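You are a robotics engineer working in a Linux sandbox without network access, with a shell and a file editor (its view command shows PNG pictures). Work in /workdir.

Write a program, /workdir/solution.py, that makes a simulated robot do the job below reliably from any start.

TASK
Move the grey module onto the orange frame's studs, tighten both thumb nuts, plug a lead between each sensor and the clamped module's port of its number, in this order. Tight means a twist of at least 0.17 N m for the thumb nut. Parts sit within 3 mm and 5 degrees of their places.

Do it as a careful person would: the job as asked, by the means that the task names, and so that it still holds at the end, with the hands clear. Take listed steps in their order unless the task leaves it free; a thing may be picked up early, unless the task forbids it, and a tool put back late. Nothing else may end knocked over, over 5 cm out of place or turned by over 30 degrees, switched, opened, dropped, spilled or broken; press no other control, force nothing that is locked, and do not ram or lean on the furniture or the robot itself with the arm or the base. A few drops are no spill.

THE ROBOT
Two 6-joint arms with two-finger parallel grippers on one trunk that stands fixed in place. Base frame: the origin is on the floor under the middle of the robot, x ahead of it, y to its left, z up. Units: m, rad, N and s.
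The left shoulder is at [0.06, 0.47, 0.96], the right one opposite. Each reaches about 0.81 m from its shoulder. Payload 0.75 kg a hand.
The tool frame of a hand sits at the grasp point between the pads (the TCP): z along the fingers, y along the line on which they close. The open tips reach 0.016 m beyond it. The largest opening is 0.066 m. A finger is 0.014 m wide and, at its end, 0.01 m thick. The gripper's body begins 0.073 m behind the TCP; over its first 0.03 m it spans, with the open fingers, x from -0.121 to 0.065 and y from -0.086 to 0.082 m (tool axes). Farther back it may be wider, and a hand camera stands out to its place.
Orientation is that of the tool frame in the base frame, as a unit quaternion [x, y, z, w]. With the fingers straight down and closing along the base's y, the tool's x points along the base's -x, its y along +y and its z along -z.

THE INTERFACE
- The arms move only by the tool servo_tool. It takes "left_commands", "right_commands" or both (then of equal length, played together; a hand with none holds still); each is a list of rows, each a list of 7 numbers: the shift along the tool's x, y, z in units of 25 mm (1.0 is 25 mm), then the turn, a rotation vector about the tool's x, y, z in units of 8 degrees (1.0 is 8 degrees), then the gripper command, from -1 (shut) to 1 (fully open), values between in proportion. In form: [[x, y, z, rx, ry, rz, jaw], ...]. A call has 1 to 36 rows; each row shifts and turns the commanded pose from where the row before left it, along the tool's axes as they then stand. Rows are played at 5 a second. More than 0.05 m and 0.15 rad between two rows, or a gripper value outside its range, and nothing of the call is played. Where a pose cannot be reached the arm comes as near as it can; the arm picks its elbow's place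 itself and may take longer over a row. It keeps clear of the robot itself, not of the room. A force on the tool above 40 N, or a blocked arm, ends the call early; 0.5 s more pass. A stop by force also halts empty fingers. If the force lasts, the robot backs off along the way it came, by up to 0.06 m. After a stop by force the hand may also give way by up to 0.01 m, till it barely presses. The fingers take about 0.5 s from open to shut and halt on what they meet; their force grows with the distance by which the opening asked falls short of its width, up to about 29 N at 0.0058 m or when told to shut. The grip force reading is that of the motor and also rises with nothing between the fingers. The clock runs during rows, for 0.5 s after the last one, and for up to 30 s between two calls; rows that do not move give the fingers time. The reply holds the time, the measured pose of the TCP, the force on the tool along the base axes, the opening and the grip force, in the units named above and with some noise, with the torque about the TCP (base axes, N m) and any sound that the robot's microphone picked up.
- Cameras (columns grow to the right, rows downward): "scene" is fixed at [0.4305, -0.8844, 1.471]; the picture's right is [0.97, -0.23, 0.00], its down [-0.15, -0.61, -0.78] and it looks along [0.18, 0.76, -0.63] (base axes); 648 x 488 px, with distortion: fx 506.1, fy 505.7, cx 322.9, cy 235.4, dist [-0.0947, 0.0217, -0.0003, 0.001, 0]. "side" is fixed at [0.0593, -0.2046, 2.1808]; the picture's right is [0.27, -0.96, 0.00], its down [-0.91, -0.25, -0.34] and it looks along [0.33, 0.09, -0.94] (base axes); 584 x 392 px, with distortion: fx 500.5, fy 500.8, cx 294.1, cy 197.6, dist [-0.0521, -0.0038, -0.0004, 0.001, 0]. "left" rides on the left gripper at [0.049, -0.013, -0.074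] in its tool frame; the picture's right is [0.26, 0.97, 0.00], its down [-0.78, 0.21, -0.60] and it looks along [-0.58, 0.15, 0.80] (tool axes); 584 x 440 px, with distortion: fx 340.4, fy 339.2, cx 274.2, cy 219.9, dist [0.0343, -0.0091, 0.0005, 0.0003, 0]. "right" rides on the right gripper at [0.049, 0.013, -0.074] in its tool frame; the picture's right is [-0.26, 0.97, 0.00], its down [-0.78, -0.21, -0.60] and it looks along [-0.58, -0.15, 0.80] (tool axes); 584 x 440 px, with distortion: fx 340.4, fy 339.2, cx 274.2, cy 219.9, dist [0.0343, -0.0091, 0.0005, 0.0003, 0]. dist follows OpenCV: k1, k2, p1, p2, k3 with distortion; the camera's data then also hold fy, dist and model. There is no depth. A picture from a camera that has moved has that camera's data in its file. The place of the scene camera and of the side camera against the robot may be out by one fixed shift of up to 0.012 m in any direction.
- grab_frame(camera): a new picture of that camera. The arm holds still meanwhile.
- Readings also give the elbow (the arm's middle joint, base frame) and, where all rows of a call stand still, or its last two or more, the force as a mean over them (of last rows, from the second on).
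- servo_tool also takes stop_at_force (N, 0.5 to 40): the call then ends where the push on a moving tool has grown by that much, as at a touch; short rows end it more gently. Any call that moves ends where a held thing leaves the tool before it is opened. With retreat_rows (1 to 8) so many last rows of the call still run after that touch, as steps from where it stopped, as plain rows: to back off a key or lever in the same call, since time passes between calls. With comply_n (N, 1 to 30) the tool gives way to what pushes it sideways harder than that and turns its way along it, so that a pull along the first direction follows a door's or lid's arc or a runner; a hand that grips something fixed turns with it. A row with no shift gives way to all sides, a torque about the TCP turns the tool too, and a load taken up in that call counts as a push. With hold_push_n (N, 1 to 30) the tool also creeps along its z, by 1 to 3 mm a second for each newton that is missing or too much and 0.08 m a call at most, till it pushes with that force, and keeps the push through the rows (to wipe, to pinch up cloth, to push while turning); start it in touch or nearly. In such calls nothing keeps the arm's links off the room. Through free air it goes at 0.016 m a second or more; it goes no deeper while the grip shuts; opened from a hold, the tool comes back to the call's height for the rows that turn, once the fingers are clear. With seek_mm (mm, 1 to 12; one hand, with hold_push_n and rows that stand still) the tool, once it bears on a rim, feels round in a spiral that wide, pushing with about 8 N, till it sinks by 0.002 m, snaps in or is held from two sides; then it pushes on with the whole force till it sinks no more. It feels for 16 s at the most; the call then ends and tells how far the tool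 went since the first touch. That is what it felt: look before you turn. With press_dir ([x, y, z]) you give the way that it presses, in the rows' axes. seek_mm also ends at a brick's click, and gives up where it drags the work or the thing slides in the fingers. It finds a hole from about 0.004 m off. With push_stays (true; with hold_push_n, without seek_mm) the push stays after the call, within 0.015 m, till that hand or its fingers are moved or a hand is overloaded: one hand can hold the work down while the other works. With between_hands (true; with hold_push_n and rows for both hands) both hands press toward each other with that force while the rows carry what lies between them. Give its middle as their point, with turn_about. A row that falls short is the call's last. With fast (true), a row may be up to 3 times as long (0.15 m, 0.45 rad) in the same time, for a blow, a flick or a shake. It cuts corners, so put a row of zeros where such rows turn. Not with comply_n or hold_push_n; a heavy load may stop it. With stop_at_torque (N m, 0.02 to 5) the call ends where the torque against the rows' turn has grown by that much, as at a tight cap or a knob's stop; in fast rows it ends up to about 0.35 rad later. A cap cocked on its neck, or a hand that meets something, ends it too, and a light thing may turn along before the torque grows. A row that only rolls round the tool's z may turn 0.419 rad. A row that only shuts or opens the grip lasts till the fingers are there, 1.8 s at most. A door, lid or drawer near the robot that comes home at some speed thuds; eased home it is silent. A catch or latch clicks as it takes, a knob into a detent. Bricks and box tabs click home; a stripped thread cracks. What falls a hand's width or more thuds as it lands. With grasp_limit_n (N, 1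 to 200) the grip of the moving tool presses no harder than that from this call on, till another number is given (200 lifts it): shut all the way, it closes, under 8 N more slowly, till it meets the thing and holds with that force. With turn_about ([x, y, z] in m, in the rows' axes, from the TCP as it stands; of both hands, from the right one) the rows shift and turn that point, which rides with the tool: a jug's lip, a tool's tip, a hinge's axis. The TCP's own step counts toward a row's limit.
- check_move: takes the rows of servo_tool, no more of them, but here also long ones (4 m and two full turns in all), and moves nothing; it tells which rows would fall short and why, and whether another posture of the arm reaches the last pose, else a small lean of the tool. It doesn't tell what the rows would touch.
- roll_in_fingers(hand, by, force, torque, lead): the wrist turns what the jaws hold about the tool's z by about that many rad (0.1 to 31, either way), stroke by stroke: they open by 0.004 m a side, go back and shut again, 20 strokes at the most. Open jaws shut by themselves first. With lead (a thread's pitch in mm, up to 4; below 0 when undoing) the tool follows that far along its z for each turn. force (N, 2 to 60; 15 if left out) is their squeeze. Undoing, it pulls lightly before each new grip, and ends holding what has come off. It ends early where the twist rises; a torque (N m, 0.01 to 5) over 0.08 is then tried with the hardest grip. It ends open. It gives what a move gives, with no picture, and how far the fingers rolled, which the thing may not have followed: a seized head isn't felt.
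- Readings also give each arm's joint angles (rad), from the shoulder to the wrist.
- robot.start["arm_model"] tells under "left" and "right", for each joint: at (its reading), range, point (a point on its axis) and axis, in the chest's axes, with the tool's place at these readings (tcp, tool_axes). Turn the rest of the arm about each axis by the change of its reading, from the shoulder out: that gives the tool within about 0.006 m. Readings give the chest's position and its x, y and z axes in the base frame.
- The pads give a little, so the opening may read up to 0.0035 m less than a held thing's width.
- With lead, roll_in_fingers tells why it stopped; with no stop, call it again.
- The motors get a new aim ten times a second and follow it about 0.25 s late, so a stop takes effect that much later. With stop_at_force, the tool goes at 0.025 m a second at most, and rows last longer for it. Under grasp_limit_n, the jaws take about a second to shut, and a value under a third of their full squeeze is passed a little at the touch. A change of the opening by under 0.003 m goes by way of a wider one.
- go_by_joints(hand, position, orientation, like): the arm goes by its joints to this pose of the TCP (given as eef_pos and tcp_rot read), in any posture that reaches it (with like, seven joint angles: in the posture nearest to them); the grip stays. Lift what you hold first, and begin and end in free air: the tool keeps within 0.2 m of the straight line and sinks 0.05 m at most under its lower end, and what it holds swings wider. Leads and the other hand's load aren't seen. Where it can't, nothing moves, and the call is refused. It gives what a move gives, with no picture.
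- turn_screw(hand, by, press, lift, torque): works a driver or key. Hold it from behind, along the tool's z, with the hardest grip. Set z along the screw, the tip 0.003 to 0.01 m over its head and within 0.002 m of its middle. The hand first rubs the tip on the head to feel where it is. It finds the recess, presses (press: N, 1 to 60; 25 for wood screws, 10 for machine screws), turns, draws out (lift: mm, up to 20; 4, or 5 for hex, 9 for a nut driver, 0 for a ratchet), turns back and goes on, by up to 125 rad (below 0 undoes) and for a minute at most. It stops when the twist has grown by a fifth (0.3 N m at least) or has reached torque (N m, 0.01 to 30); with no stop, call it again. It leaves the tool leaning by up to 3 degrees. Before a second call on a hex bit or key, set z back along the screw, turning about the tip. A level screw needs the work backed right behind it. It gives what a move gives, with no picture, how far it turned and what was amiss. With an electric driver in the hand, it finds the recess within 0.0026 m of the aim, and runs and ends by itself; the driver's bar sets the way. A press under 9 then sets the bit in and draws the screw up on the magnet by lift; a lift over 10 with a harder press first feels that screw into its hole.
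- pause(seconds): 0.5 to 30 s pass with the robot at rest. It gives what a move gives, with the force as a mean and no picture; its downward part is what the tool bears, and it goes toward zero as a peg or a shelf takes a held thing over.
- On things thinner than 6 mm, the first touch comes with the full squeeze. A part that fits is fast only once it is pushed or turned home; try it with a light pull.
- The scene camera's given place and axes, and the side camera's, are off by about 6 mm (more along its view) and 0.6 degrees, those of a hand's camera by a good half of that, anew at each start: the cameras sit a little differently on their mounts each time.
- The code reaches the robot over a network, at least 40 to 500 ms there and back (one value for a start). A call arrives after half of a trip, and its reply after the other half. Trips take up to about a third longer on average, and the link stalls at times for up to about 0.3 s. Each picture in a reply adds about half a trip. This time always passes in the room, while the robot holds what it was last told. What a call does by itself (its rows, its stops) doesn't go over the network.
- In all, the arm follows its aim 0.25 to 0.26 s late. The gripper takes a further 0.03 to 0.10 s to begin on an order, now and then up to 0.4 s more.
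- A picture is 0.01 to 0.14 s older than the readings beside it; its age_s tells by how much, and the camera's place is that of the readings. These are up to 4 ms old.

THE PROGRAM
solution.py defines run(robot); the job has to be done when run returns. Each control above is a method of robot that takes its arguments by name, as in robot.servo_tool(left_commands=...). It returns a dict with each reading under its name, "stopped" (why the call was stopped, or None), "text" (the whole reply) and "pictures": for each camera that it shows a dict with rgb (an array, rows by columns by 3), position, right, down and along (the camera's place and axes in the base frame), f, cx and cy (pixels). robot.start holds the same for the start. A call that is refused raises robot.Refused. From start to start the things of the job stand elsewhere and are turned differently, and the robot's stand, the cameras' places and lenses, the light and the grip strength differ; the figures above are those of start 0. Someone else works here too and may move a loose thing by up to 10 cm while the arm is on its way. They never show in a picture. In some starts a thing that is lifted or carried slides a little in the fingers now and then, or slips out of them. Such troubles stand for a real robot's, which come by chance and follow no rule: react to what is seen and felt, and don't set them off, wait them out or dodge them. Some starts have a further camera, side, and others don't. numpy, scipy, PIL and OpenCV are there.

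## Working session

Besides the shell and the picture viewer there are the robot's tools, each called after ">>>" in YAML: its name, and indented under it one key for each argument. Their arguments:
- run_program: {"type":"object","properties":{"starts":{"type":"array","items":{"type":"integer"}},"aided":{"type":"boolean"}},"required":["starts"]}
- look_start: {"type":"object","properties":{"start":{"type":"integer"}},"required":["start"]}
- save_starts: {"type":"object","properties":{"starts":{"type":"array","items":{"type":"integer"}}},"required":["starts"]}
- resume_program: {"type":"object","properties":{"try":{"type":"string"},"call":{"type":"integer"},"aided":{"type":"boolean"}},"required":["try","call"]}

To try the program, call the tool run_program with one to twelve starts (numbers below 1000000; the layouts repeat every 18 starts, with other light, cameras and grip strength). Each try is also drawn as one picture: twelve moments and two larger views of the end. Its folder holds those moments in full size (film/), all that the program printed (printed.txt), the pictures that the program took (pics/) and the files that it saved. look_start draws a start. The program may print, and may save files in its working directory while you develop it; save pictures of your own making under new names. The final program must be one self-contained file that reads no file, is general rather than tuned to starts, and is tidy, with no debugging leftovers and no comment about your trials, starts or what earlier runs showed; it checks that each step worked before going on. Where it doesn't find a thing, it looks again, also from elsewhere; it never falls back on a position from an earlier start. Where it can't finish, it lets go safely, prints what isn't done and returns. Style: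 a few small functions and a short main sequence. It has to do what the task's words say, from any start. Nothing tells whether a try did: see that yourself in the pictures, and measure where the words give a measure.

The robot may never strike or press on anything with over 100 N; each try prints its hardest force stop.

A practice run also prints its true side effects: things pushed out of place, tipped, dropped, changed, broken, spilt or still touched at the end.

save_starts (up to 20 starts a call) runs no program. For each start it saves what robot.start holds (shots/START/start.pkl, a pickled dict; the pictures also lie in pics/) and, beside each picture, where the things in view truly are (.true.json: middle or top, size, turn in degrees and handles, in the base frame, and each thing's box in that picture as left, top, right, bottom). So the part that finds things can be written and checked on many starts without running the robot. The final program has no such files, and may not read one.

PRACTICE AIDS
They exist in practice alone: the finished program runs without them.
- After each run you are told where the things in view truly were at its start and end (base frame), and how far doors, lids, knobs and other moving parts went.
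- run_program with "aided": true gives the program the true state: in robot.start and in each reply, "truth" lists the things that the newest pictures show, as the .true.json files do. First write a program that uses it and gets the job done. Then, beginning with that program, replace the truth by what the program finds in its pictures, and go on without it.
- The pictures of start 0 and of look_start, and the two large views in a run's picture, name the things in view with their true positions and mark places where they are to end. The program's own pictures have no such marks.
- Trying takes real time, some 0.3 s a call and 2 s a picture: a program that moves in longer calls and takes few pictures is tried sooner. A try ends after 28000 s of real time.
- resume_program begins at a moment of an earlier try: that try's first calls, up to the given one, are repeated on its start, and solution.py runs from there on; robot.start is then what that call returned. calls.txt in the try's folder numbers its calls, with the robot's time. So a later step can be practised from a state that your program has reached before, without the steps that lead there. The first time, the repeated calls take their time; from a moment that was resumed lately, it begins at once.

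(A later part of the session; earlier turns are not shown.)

>>> run_program:
  starts: [19,21,22,23,24,25,27,29,30,33,34,35]
  aided: false

```text
start 19: the program ran to its end; ended at 1254 s after 418 calls; force stops 0; side effects: none; picture: runs/034_start19/film.png
truly, at the start (base frame, m): small electronic module middle [0.503, 0.265, 0.763], turned -92.0 degrees; thumb nut middle [0.692, 0.204, 0.75], turned -56.0 degrees; thumb nut middle [0.65, 0.25, 0.75], turned 91.0 degrees; sensor lead middle [0.451, -0.339, 0.743]; lead plug middle [0.403, -0.257, 0.747], turned 19.0 degrees; lead plug middle [0.441, -0.244, 0.747], turned 20.0 degrees; sensor lead middle [0.512, -0.384, 0.743]; lead plug middle [0.485, -0.293, 0.747], turned 6.0 degrees; lead plug middle [0.525, -0.29, 0.747], turned -177.0 degrees; sensor lead middle [0.676, -0.261, 0.743]; lead plug middle [0.669, -0.177, 0.747], turned -171.0 degrees; lead plug middle [0.709, -0.17, 0.747], turned 10.0 degrees; sensor lead middle [0.678, -0.425, 0.743]; lead plug middle [0.676, -0.33, 0.747], turned 168.0 degrees; lead plug middle [0.715, -0.338, 0.747], turned 167.0 degrees
truly, at the end (base frame, m): small electronic module middle [0.59, -0.05, 0.805], turned -90.0 degrees; thumb nut middle [0.771, 0.165, 0.75], turned -34.0 degrees; thumb nut middle [0.601, 0.058, 0.797], turned 33.0 degrees; sensor lead middle [0.451, -0.339, 0.743]; lead plug middle [0.403, -0.257, 0.747], turned 19.0 degrees; lead plug middle [0.441, -0.244, 0.747], turned 20.0 degrees; sensor lead middle [0.512, -0.384, 0.743]; lead plug middle [0.485, -0.293, 0.747], turned 6.0 degrees; lead plug middle [0.525, -0.29, 0.747], turned -177.0 degrees; sensor lead middle [0.676, -0.261, 0.743];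 lead plug middle [0.669, -0.177, 0.747], turned -171.0 degrees; lead plug middle [0.709, -0.17, 0.747], turned 10.0 degrees; sensor lead middle [0.678, -0.425, 0.743]; lead plug middle [0.676, -0.33, 0.747], turned 168.0 degrees; lead plug middle [0.715, -0.338, 0.747], turned 167.0 degrees
At 958 s, in fit_nut: the nut is no longer where it was.
At 995 s, in fit_nut: no hand gets at the nut.
At 1039 s, in fit_nut: no hand gets at the nut.
At 1080 s, in fit_nut: no hand gets at the nut.
At 1119 s, in fit_nut: no hand gets at the nut.
At 1155 s, in fit_nut: no hand gets at the nut.
At 1197 s, in fit_nut: no hand gets at the nut.
At 1235 s, in fit_nut: no hand gets at the nut.
Not finished: the right nut is not tight, and the steps after it are not done.

start 21: the program ran to its end; ended at 2469 s after 938 calls; force stops 0; side effects: none; picture: runs/034_start21/film.png
truly, at the start (base frame, m): small electronic module middle [0.403, 0.197, 0.763], turned -105.0 degrees; thumb nut middle [0.529, 0.221, 0.75], turned -42.0 degrees; thumb nut middle [0.499, 0.16, 0.75], turned -100.0 degrees; sensor lead middle [0.4, -0.476, 0.745]; lead plug middle [0.345, -0.396, 0.747], turned -159.0 degrees; lead plug middle [0.373, -0.39, 0.748], turned -81.0 degrees; sensor lead middle [0.439, -0.424, 0.747]; lead plug middle [0.425, -0.332, 0.747], turned -4.0 degrees; lead plug middle [0.463, -0.332, 0.747], turned -4.0 degrees; sensor lead middle [0.544, -0.427, 0.743]; lead plug middle [0.531, -0.333, 0.747], turned 171.0 degrees; lead plug middle [0.571, -0.336, 0.747], turned 174.0 degrees; sensor lead middle [0.698, -0.34, 0.743]; lead plug middle [0.658, -0.254, 0.747], turned -171.0 degrees; lead plug middle [0.697, -0.245, 0.747], turned -168.0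 degrees
truly, at the end (base frame, m): small electronic module middle [0.54, -0.101, 0.805], turned -90.0 degrees; thumb nut middle [0.551, 0.008, 0.797], turned -118.0 degrees; thumb nut middle [0.551, -0.208, 0.797], turned -128.0 degrees; sensor lead middle [0.513, -0.032, 0.871]; lead plug middle [0.548, -0.053, 0.845], turned -149.0 degrees; lead plug middle [0.444, 0.014, 0.835], turned 84.0 degrees; sensor lead middle [0.531, -0.116, 0.867]; lead plug middle [0.445, -0.138, 0.835], turned 27.0 degrees; lead plug middle [0.548, -0.084, 0.845], turned 11.0 degrees; sensor lead middle [0.528, -0.098, 0.87]; lead plug middle [0.445, -0.063, 0.836], turned 33.0 degrees; lead plug middle [0.548, -0.116, 0.846], turned 18.0 degrees; sensor lead middle [0.531, -0.191, 0.868]; lead plug middle [0.445, -0.214, 0.836], turned 32.0 degrees; lead plug middle [0.548, -0.148, 0.845], turned -23.0 degrees
The module is clamped and all four leads are plugged in.

start 22: the program ran to its end; ended at 1981 s after 800 calls; force stops 0; side effects: none; picture: runs/034_start22/film.png
truly, at the start (base frame, m): small electronic module middle [0.314, 0.247, 0.763], turned -90.0 degrees; thumb nut middle [0.444, 0.385, 0.75], turned -88.0 degrees; thumb nut middle [0.54, 0.29, 0.75], turned -38.0 degrees; sensor lead middle [0.287, -0.363, 0.748]; lead plug middle [0.303, -0.273, 0.749], turned -22.0 degrees; lead plug middle [0.333, -0.285, 0.747], turned -37.0 degrees; sensor lead middle [0.42, -0.387, 0.743]; lead plug middle [0.396, -0.298, 0.747], turned 3.0 degrees; lead plug middle [0.437, -0.292, 0.747], turned 3.0 degrees; sensor lead middle [0.5, -0.366, 0.743]; lead plug middle [0.471, -0.275, 0.747], turned -178.0 degrees; lead plug middle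 [0.51, -0.271, 0.747], turned -175.0 degrees; sensor lead middle [0.574, -0.28, 0.743]; lead plug middle [0.61, -0.192, 0.747], turned 142.0 degrees; lead plug middle [0.643, -0.214, 0.747], turned 145.0 degrees
truly, at the end (base frame, m): small electronic module middle [0.49, -0.001, 0.805], turned -90.0 degrees; thumb nut middle [0.501, 0.108, 0.797], turned 22.0 degrees; thumb nut middle [0.501, -0.108, 0.797], turned -64.0 degrees; sensor lead middle [0.463, -0.063, 0.866]; lead plug middle [0.395, -0.113, 0.836], turned 124.0 degrees; lead plug middle [0.498, -0.048, 0.845], turned 83.0 degrees; sensor lead middle [0.46, 0.066, 0.872]; lead plug middle [0.498, 0.047, 0.845], turned -158.0 degrees; lead plug middle [0.394, 0.113, 0.835], turned 79.0 degrees; sensor lead middle [0.48, -0.015, 0.867]; lead plug middle [0.395, -0.038, 0.836], turned 21.0 degrees; lead plug middle [0.498, 0.016, 0.845], turned 39.0 degrees; sensor lead middle [0.471, 0.002, 0.869]; lead plug middle [0.394, 0.038, 0.835], turned 11.0 degrees; lead plug middle [0.498, -0.016, 0.845], turned 38.0 degrees
The module is clamped and all four leads are plugged in.

start 23: the program ran to its end; ended at 1071 s after 301 calls; force stops 0; side effects: none; picture: runs/034_start23/film.png
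truly, at the start (base frame, m): small electronic module middle [0.343, 0.289, 0.763], turned -74.0 degrees; thumb nut middle [0.572, 0.215, 0.75], turned -80.0 degrees; thumb nut middle [0.447, 0.29, 0.75], turned -2.0 degrees; sensor lead middle [0.279, -0.387, 0.743]; lead plug middle [0.259, -0.294, 0.747], turned 176.0 degrees; lead plug middle [0.299, -0.294, 0.747], turned 179.0 degrees; sensor lead middle [0.356, -0.376, 0.743]; lead plug middle [0.347, -0.281, 0.747], turned 169.0 degrees; lead plug middle [0.387, -0.286, 0.747], turned 172.0 degrees; sensor lead middle [0.446, -0.394, 0.745]; lead plug middle [0.428, -0.3, 0.747], turned -2.0 degrees; lead plug middle [0.468, -0.304, 0.748], turned -53.0 degrees; sensor lead middle [0.499, -0.378, 0.747]; lead plug middle [0.512, -0.287, 0.747], turned -21.0 degrees; lead plug middle [0.548, -0.296, 0.747], turned -20.0 degrees; wiring chart middle [0.701, -0.411, 0.873], turned -90.0 degrees
truly, at the end (base frame, m): small electronic module middle [0.44, -0.05, 0.805], turned -90.0 degrees; thumb nut middle [0.572, 0.215, 0.75], turned -80.0 degrees; thumb nut middle [0.451, 0.058, 0.797], turned 114.0 degrees; sensor lead middle [0.279, -0.387, 0.743]; lead plug middle [0.259, -0.294, 0.747], turned 176.0 degrees; lead plug middle [0.299, -0.294, 0.747], turned 179.0 degrees; sensor lead middle [0.356, -0.376, 0.743]; lead plug middle [0.347, -0.281, 0.747], turned 169.0 degrees; lead plug middle [0.387, -0.286, 0.747], turned 172.0 degrees; sensor lead middle [0.446, -0.394, 0.745]; lead plug middle [0.428, -0.3, 0.747], turned -2.0 degrees; lead plug middle [0.468, -0.304, 0.748], turned -53.0 degrees; sensor lead middle [0.499, -0.378, 0.747]; lead plug middle [0.512, -0.287, 0.747], turned -21.0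 degrees; lead plug middle [0.548, -0.296, 0.747], turned -20.0 degrees
At 578 s, in fit_nut: the nut is no longer where it was.
At 645 s, in fit_nut: no hand gets at the nut.
At 744 s, in fit_nut: no hand gets at the nut.
At 787 s, in fit_nut: no hand gets at the nut.
At 832 s, in fit_nut: no hand gets at the nut.
At 879 s, in fit_nut: no hand gets at the nut.
At 929 s, in fit_nut: no hand gets at the nut.
At 1049 s, in fit_nut: no hand gets at the nut.
Not finished: the right nut is not tight, and the steps after it are not done.

start 24: the program ran to its end; ended at 2232 s after 878 calls; force stops 0; side effects: none; picture: runs/034_start24/film.png
truly, at the start (base frame, m): small electronic module middle [0.457, 0.217, 0.763], turned -71.0 degrees; thumb nut middle [0.616, 0.271, 0.75], turned 82.0 degrees; thumb nut middle [0.608, 0.127, 0.75], turned 19.0 degrees; sensor lead middle [0.366, -0.454, 0.743]; lead plug middle [0.339, -0.363, 0.747], turned -180.0 degrees; lead plug middle [0.379, -0.36, 0.747], turned -177.0 degrees; sensor lead middle [0.433, -0.475, 0.743]; lead plug middle [0.424, -0.38, 0.747], turned 169.0 degrees; lead plug middle [0.464, -0.385, 0.747], turned 172.0 degrees; sensor lead middle [0.539, -0.456, 0.743]; lead plug middle [0.505, -0.368, 0.747], turned -175.0 degrees; lead plug middle [0.544, -0.362, 0.747], turned -172.0 degrees; sensor lead middle [0.642, -0.391, 0.743]; lead plug middle [0.589, -0.311, 0.747], turned -163.0 degrees; lead plug middle [0.627, -0.297, 0.747], turned -160.0 degrees
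truly, at the end (base frame, m): small electronic module middle [0.54, -0.1, 0.805], turned -90.0 degrees; thumb nut middle [0.551, 0.008, 0.797], turned 18.0 degrees; thumb nut middle [0.551, -0.208, 0.797], turned 29.0 degrees; sensor lead middle [0.49, -0.037, 0.865]; lead plug middle [0.548, -0.052, 0.845], turned 149.0 degrees; lead plug middle [0.443, 0.014, 0.838], turned 123.0 degrees; sensor lead middle [0.518, -0.106, 0.868]; lead plug middle [0.548, -0.084, 0.845], turned -127.0 degrees; lead plug middle [0.445, -0.138, 0.835], turned 81.0 degrees; sensor lead middle [0.526, -0.096, 0.871]; lead plug middle [0.444, -0.062, 0.835], turned 27.0 degrees; lead plug middle [0.548, -0.115, 0.845], turned 56.0 degrees; sensor lead middle [0.531, -0.192, 0.867]; lead plug middle [0.444, -0.214, 0.835], turned -10.0 degrees; lead plug middle [0.548, -0.148, 0.845], turned 7.0 degrees
The module is clamped and all four leads are plugged in.

start 25: the program ran to its end; ended at 2025 s after 826 calls; force stops 0; side effects: none; picture: runs/034_start25/film.png
truly, at the start (base frame, m): small electronic module middle [0.385, 0.332, 0.763], turned -116.0 degrees; thumb nut middle [0.59, 0.319, 0.75], turned -73.0 degrees; thumb nut middle [0.556, 0.231, 0.75], turned -107.0 degrees; sensor lead middle [0.312, -0.293, 0.743]; lead plug middle [0.28, -0.204, 0.747], turned -176.0 degrees; lead plug middle [0.319, -0.199, 0.747], turned -173.0 degrees; sensor lead middle [0.405, -0.315, 0.743]; lead plug middle [0.384, -0.222, 0.747], turned 176.0 degrees; lead plug middle [0.424, -0.222, 0.747], turned 179.0 degrees; sensor lead middle [0.604, -0.22, 0.743]; lead plug middle [0.587, -0.127, 0.747], turned 174.0 degrees; lead plug middle [0.627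, -0.128, 0.747], turned 177.0 degrees; sensor lead middle [0.727, -0.247, 0.743]; lead plug middle [0.672, -0.17, 0.747], turned -161.0 degrees; lead plug middle [0.709, -0.154, 0.747], turned -158.0 degrees
truly, at the end (base frame, m): small electronic module middle [0.49, 0.0, 0.805], turned -90.0 degrees; thumb nut middle [0.501, -0.108, 0.797], turned -106.0 degrees; thumb nut middle [0.501, 0.108, 0.797], turned 142.0 degrees; sensor lead middle [0.47, 0.069, 0.865]; lead plug middle [0.394, 0.114, 0.835], turned 24.0 degrees; lead plug middle [0.498, 0.048, 0.845], turned -21.0 degrees; sensor lead middle [0.473, 0.003, 0.864]; lead plug middle [0.395, -0.038, 0.835], turned 18.0 degrees; lead plug middle [0.498, 0.017, 0.845], turned 39.0 degrees; sensor lead middle [0.471, 0.0, 0.871]; lead plug middle [0.498, -0.015, 0.845], turned -116.0 degrees; lead plug middle [0.395, 0.037, 0.835], turned 113.0 degrees; sensor lead middle [0.468, -0.072, 0.869]; lead plug middle [0.498, -0.047, 0.845], turned -117.0 degrees; lead plug middle [0.394, -0.114, 0.835], turned 79.0 degrees
At 571 s, in fit_nut: the nut is no longer where it was.
The module is clamped and all four leads are plugged in.

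start 27: the program ran to its end; ended at 2700 s after 942 calls; force stops 0; side effects: none; picture: runs/034_start27/film.png
truly, at the start (base frame, m): small electronic module middle [0.463, 0.308, 0.763], turned -88.0 degrees; thumb nut middle [0.529, 0.237, 0.75], turned -65.0 degrees; thumb nut middle [0.64, 0.264, 0.75], turned 108.0 degrees; sensor lead middle [0.435, -0.358, 0.743]; lead plug middle [0.406, -0.268, 0.747], turned -179.0 degrees; lead plug middle [0.446, -0.264, 0.747], turned -176.0 degrees; sensor lead middle [0.491, -0.326, 0.743]; lead plug middle [0.484, -0.231, 0.747], turned 168.0 degrees; lead plug middle [0.524, -0.237, 0.747], turned 171.0 degrees; sensor lead middle [0.569, -0.333, 0.743]; lead plug middle [0.562, -0.238, 0.747], turned 168.0 degrees; lead plug middle [0.602, -0.244, 0.747], turned 171.0 degrees; sensor lead middle [0.663, -0.322, 0.743]; lead plug middle [0.661, -0.227, 0.747], turned 165.0 degrees; lead plug middle [0.7, -0.235, 0.747], turned 168.0 degrees
truly, at the end (base frame, m): small electronic module middle [0.589, 0.0, 0.805], turned -90.0 degrees; thumb nut middle [0.601, 0.108, 0.797], turned -102.0 degrees; thumb nut middle [0.601, -0.108, 0.797], turned 125.0 degrees; sensor lead middle [0.572, 0.07, 0.869]; lead plug middle [0.494, 0.114, 0.835], turned 10.0 degrees; lead plug middle [0.598, 0.049, 0.845], turned 55.0 degrees; sensor lead middle [0.578, -0.021, 0.858]; lead plug middle [0.493, -0.039, 0.836], turned 45.0 degrees; lead plug middle [0.598, 0.017, 0.845], turned -32.0 degrees; sensor lead middle [0.573, 0.001, 0.87]; lead plug middle [0.494, 0.038, 0.835], turned 3.0 degrees; lead plug middle [0.598, -0.015, 0.845], turned 36.0 degrees; sensor lead middle [0.576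, -0.077, 0.854]; lead plug middle [0.492, -0.114, 0.836], turned 23.0 degrees; lead plug middle [0.598, -0.047, 0.845], turned -2.0 degrees
At 339 s, in fit_nut: the left hand does not get round the nut.
The module is clamped and all four leads are plugged in.

start 29: the program ran to its end; ended at 2281 s after 995 calls; force stops 0; side effects: none; picture: runs/034_start29/film.png
truly, at the start (base frame, m): small electronic module middle [0.364, 0.373, 0.763], turned -84.0 degrees; thumb nut middle [0.467, 0.38, 0.75], turned 92.0 degrees; thumb nut middle [0.451, 0.295, 0.75], turned -77.0 degrees; sensor lead middle [0.307, -0.282, 0.743]; lead plug middle [0.305, -0.187, 0.747], turned 165.0 degrees; lead plug middle [0.344, -0.195, 0.747], turned 168.0 degrees; sensor lead middle [0.402, -0.284, 0.743]; lead plug middle [0.396, -0.19, 0.747], turned 167.0 degrees; lead plug middle [0.436, -0.196, 0.747], turned 170.0 degrees; sensor lead middle [0.531, -0.29, 0.743]; lead plug middle [0.479, -0.211, 0.747], turned -163.0 degrees; lead plug middle [0.517, -0.197, 0.747], turned -160.0 degrees; sensor lead middle [0.616, -0.178, 0.743]; lead plug middle [0.593, -0.086, 0.747], turned 178.0 degrees; lead plug middle [0.633, -0.085, 0.747], turned -179.0 degrees; leaflet middle [0.719, 0.307, 0.873], turned -86.0 degrees
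truly, at the end (base frame, m): small electronic module middle [0.491, 0.05, 0.805], turned -90.0 degrees; thumb nut middle [0.501, 0.158, 0.797], turned -152.0 degrees; thumb nut middle [0.501, -0.058, 0.797], turned -36.0 degrees; sensor lead middle [0.472, 0.121, 0.866]; lead plug middle [0.394, 0.164, 0.835], turned 55.0 degrees; lead plug middle [0.499, 0.098, 0.845], turned 11.0 degrees; sensor lead middle [0.477, 0.032, 0.863]; lead plug middle [0.394, 0.012, 0.835], turned 22.0 degrees; lead plug middle [0.499, 0.066, 0.845], turned -2.0 degrees; sensor lead middle [0.475, 0.051, 0.866]; lead plug middle [0.395, 0.088, 0.835], turned 39.0 degrees; lead plug middle [0.499, 0.034, 0.845], turned 2.0 degrees; sensor lead middle [0.457, -0.014, 0.884]; lead plug middle [0.395, -0.064, 0.836], turned 120.0 degrees; lead plug middle [0.499, 0.002, 0.845], turned 53.0 degrees
The module is clamped and all four leads are plugged in.

start 30: the program ran to its end; ended at 3725 s after 1434 calls; force stops 1, the hardest at 40 N; side effects: none; picture: runs/034_start30/film.png
truly, at the start (base frame, m): small electronic module middle [0.426, 0.233, 0.763], turned -95.0 degrees; thumb nut middle [0.543, 0.312, 0.75], turned -66.0 degrees; thumb nut middle [0.672, 0.146, 0.75], turned -43.0 degrees; sensor lead middle [0.428, -0.415, 0.743]; lead plug middle [0.412, -0.321, 0.747], turned 173.0 degrees; lead plug middle [0.452, -0.323, 0.747], turned 176.0 degrees; sensor lead middle [0.516, -0.419, 0.743]; lead plug middle [0.5, -0.325, 0.747], turned 173.0 degrees; lead plug middle [0.54, -0.327, 0.747], turned 176.0 degrees; sensor lead middle [0.648, -0.275, 0.75]; lead plug middle [0.68, -0.204, 0.747], turned 166.0 degrees; lead plug middle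 [0.719, -0.214, 0.747], turned -14.0 degrees; sensor lead middle [0.635, -0.372, 0.743]; lead plug middle [0.626, -0.277, 0.747], turned 173.0 degrees; lead plug middle [0.665, -0.282, 0.747], turned -6.0 degrees
truly, at the end (base frame, m): small electronic module middle [0.59, -0.05, 0.805], turned -90.0 degrees; thumb nut middle [0.601, 0.058, 0.797], turned -154.0 degrees; thumb nut middle [0.601, -0.158, 0.797], turned -23.0 degrees; sensor lead middle [0.571, 0.018, 0.865]; lead plug middle [0.494, 0.063, 0.835], turned 26.0 degrees; lead plug middle [0.598, -0.002, 0.845], turned -1.0 degrees; sensor lead middle [0.57, -0.046, 0.857]; lead plug middle [0.493, -0.088, 0.836], turned 18.0 degrees; lead plug middle [0.598, -0.033, 0.845], turned -11.0 degrees; sensor lead middle [0.566, -0.043, 0.878]; lead plug middle [0.495, -0.012, 0.835], turned 92.0 degrees; lead plug middle [0.598, -0.064, 0.845], turned -35.0 degrees; sensor lead middle [0.567, -0.115, 0.859]; lead plug middle [0.493, -0.164, 0.836], turned 14.0 degrees; lead plug middle [0.598, -0.097, 0.845], turned 65.0 degrees
At 104 s, in survey: the left camera does not make out the frame.
At 2105 s, in fit_lead: the right hand missed the plug.
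At 2210 s, in fit_lead: the left hand missed the cable.
At 2429 s, in fit_lead: the right camera does not make out the plug in its hand.
At 2543 s, in fit_lead: the left camera does not see the plug hang still.
At 2588 s, in fit_lead: the left camera does not see the plug hang still.
At 2633 s, in fit_lead: the left camera does not see the plug hang still.
A plug is missing from the socket at [ 0.49  -0.007  0.819]
The module is clamped and all four leads are plugged in.

start 33: the program ran to its end; ended at 2102 s after 812 calls; force stops 0; side effects: none; picture: runs/034_start33/film.png
truly, at the start (base frame, m): small electronic module middle [0.424, 0.362, 0.763], turned -93.0 degrees; thumb nut middle [0.557, 0.422, 0.75], turned -46.0 degrees; thumb nut middle [0.579, 0.348, 0.75], turned 122.0 degrees; sensor lead middle [0.305, -0.236, 0.743]; lead plug middle [0.286, -0.143, 0.747], turned 175.0 degrees; lead plug middle [0.326, -0.144, 0.747], turned 178.0 degrees; sensor lead middle [0.427, -0.291, 0.743]; lead plug middle [0.392, -0.203, 0.747], turned -175.0 degrees; lead plug middle [0.432, -0.196, 0.747], turned -172.0 degrees; sensor lead middle [0.514, -0.318, 0.743]; lead plug middle [0.474, -0.232, 0.747], turned -171.0 degrees; lead plug middle [0.513, -0.224, 0.747], turned 12.0 degrees; sensor lead middle [0.551, -0.236, 0.743]; lead plug middle [0.554, -0.139, 0.747], turned 159.0 degrees; lead plug middle [0.591, -0.154, 0.747], turned 158.0 degrees; leaflet middle [0.753, 0.298, 0.873], turned -81.0 degrees
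truly, at the end (base frame, m): small electronic module middle [0.49, 0.05, 0.805], turned -90.0 degrees; thumb nut middle [0.501, 0.158, 0.797], turned -88.0 degrees; thumb nut middle [0.501, -0.058, 0.797], turned 173.0 degrees; sensor lead middle [0.466, 0.12, 0.87]; lead plug middle [0.498, 0.098, 0.845], turned -138.0 degrees; lead plug middle [0.394, 0.164, 0.835], turned 174.0 degrees; sensor lead middle [0.47, 0.05, 0.863]; lead plug middle [0.394, 0.012, 0.835], turned 16.0 degrees; lead plug middle [0.498, 0.066, 0.845], turned 41.0 degrees; sensor lead middle [0.476, 0.053, 0.868]; lead plug middle [0.395, 0.088, 0.835], turned 45.0 degrees; lead plug middle [0.498, 0.034, 0.845], turned 43.0 degrees; sensor lead middle [0.469, -0.016, 0.866]; lead plug middle [0.395, -0.064, 0.835], turned 11.0 degrees; lead plug middle [0.498, 0.003, 0.845], turned 44.0 degrees
At 182 s, in mount_module: a part slipped out of the left hand.
The module is clamped and all four leads are plugged in.

start 34: the program ran to its end; ended at 2500 s after 908 calls; force stops 1, the hardest at 40 N; side effects: none; picture: runs/034_start34/film.png
truly, at the start (base frame, m): small electronic module middle [0.362, 0.245, 0.763], turned -97.0 degrees; thumb nut middle [0.58, 0.271, 0.75], turned 96.0 degrees; thumb nut middle [0.537, 0.266, 0.75], turned 100.0 degrees; sensor lead middle [0.395, -0.219, 0.743]; lead plug middle [0.339, -0.143, 0.747], turned -158.0 degrees; lead plug middle [0.376, -0.126, 0.747], turned -158.0 degrees; sensor lead middle [0.466, -0.317, 0.743]; lead plug middle [0.435, -0.227, 0.747], turned -174.0 degrees; lead plug middle [0.475, -0.222, 0.747], turned -174.0 degrees; sensor lead middle [0.636, -0.191, 0.743]; lead plug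 middle [0.616, -0.098, 0.747], turned 176.0 degrees; lead plug middle [0.656, -0.098, 0.747], turned 179.0 degrees; sensor lead middle [0.618, -0.303, 0.743]; lead plug middle [0.586, -0.214, 0.747], turned -177.0 degrees; lead plug middle [0.626, -0.209, 0.747], turned -174.0 degrees
truly, at the end (base frame, m): small electronic module middle [0.54, 0.051, 0.805], turned -90.0 degrees; thumb nut middle [0.551, -0.058, 0.797], turned 108.0 degrees; thumb nut middle [0.551, 0.158, 0.797], turned 71.0 degrees; sensor lead middle [0.525, 0.128, 0.869]; lead plug middle [0.444, 0.164, 0.835], turned 83.0 degrees; lead plug middle [0.548, 0.099, 0.845], turned 19.0 degrees; sensor lead middle [0.522, 0.051, 0.856]; lead plug middle [0.549, 0.067, 0.845], turned 177.0 degrees; lead plug middle [0.442, 0.012, 0.836], turned 127.0 degrees; sensor lead middle [0.512, -0.051, 0.874]; lead plug middle [0.443, -0.064, 0.836], turned -48.0 degrees; lead plug middle [0.548, 0.003, 0.845], turned 31.0 degrees; sensor lead middle [0.528, 0.05, 0.868]; lead plug middle [0.445, 0.087, 0.836], turned -20.0 degrees; lead plug middle [0.548, 0.035, 0.845], turned -31.0 degrees
At 2153 s, in fit_lead: the right hand missed the plug.
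The module is clamped and all four leads are plugged in.

start 35: the program ran to its end; ended at 2302 s after 892 calls; force stops 0; side effects: none; picture: runs/034_start35/film.png
truly, at the start (base frame, m): small electronic module middle [0.444, 0.23, 0.763], turned -109.0 degrees; thumb nut middle [0.602, 0.264, 0.75], turned -66.0 degrees; thumb nut middle [0.571, 0.212, 0.75], turned -79.0 degrees; sensor lead middle [0.347, -0.421, 0.743]; lead plug middle [0.326, -0.328, 0.747], turned 177.0 degrees; lead plug middle [0.366, -0.328, 0.747], turned 180.0 degrees; sensor lead middle [0.474, -0.471, 0.743]; lead plug middle [0.451, -0.379, 0.747], turned 178.0 degrees; lead plug middle [0.491, -0.378, 0.747], turned -179.0 degrees; sensor lead middle [0.545, -0.431, 0.743]; lead plug middle [0.533, -0.337, 0.747], turned 171.0 degrees; lead plug middle [0.573, -0.34, 0.747], turned 174.0 degrees; sensor lead middle [0.689, -0.441, 0.743]; lead plug middle [0.642, -0.359, 0.747], turned 18.0 degrees; lead plug middle [0.68, -0.345, 0.747], turned 19.0 degrees
truly, at the end (base frame, m): small electronic module middle [0.54, -0.101, 0.805], turned -90.0 degrees; thumb nut middle [0.551, -0.208, 0.797], turned -97.0 degrees; thumb nut middle [0.551, 0.008, 0.797], turned -141.0 degrees; sensor lead middle [0.514, -0.033, 0.87]; lead plug middle [0.548, -0.052, 0.846], turned -167.0 degrees; lead plug middle [0.444, 0.014, 0.835], turned 85.0 degrees; sensor lead middle [0.522, -0.097, 0.865]; lead plug middle [0.445, -0.138, 0.835], turned 13.0 degrees; lead plug middle [0.548, -0.084, 0.845], turned 76.0 degrees; sensor lead middle [0.527, -0.099, 0.868]; lead plug middle [0.445, -0.063, 0.835], turned 32.0 degrees; lead plug middle [0.548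, -0.115, 0.845], turned -9.0 degrees; sensor lead middle [0.53, -0.19, 0.869]; lead plug middle [0.444, -0.214, 0.836], turned 2.0 degrees; lead plug middle [0.549, -0.148, 0.845], turned 7.0 degrees
The module is clamped and all four leads are plugged in.
```

```bash
cd /workdir && ls && ls runs | tail -20 && cat runs/034_start24/printed.txt | head -60 && ls runs/034_start24 runs/034_start24/film
```

```text
__pycache__
ba.py
bak
build.py
dev.py
e1.py
e10.py
e11.py
e12.py
e13.py
e14.py
e15.py
e16.py
e17.py
e2.py
e3.py
e4.py
e5.py
e6.py
e7.py
e8.py
e9.py
ed.py
geo_fing.py
geo_frame.py
geo_mod.py
harness.py
kin.py
lg.sh
lib.py
mock.py
off.py
p1.py
p2.py
p3.py
p4.py
pics
runs
shots
show.py
solution.py
src
start0
t1.py
t10.py
t11.py
t12.py
t13.py
t14.py
t15.py
t16.py
t17.py
t18.py
t19.py
t2.py
t20.py
t21.py
t22.py
t23.py
t24.py
t25.py
t26.py
t27.py
t28.py
t29.py
t3.py
t30.py
t31.py
t32.py
t33.py
t34.py
t35.py
t36.py
t37.py
t38.py
t39.py
t4.py
t40.py
t41.py
t42.py
t43.py
t44.py
t45.py
t5.py
t6.py
t7.py
t8.py
t9.py
tools.py
v
vis.py
x1.py
x2.py
x3.py
x4.py
033_start14
033_start15
033_start17
033_start2
033_start5
033_start6
033_start7
033_start8
034_start19
034_start21
034_start22
034_start23
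034_start24
034_start25
034_start27
034_start29
034_start30
034_start33
034_start34
034_start35
The module is clamped and all four leads are plugged in.
runs/034_start24:
calls.txt
film
film.png
pics
printed.txt
solution.py

runs/034_start24/film:
00_0s.png
01_76s.png
02_127s.png
03_221s.png
04_317s.png
05_511s.png
06_728s.png
07_1071s.png
08_1262s.png
09_1558s.png
10_1824s.png
11_2232s.png
```

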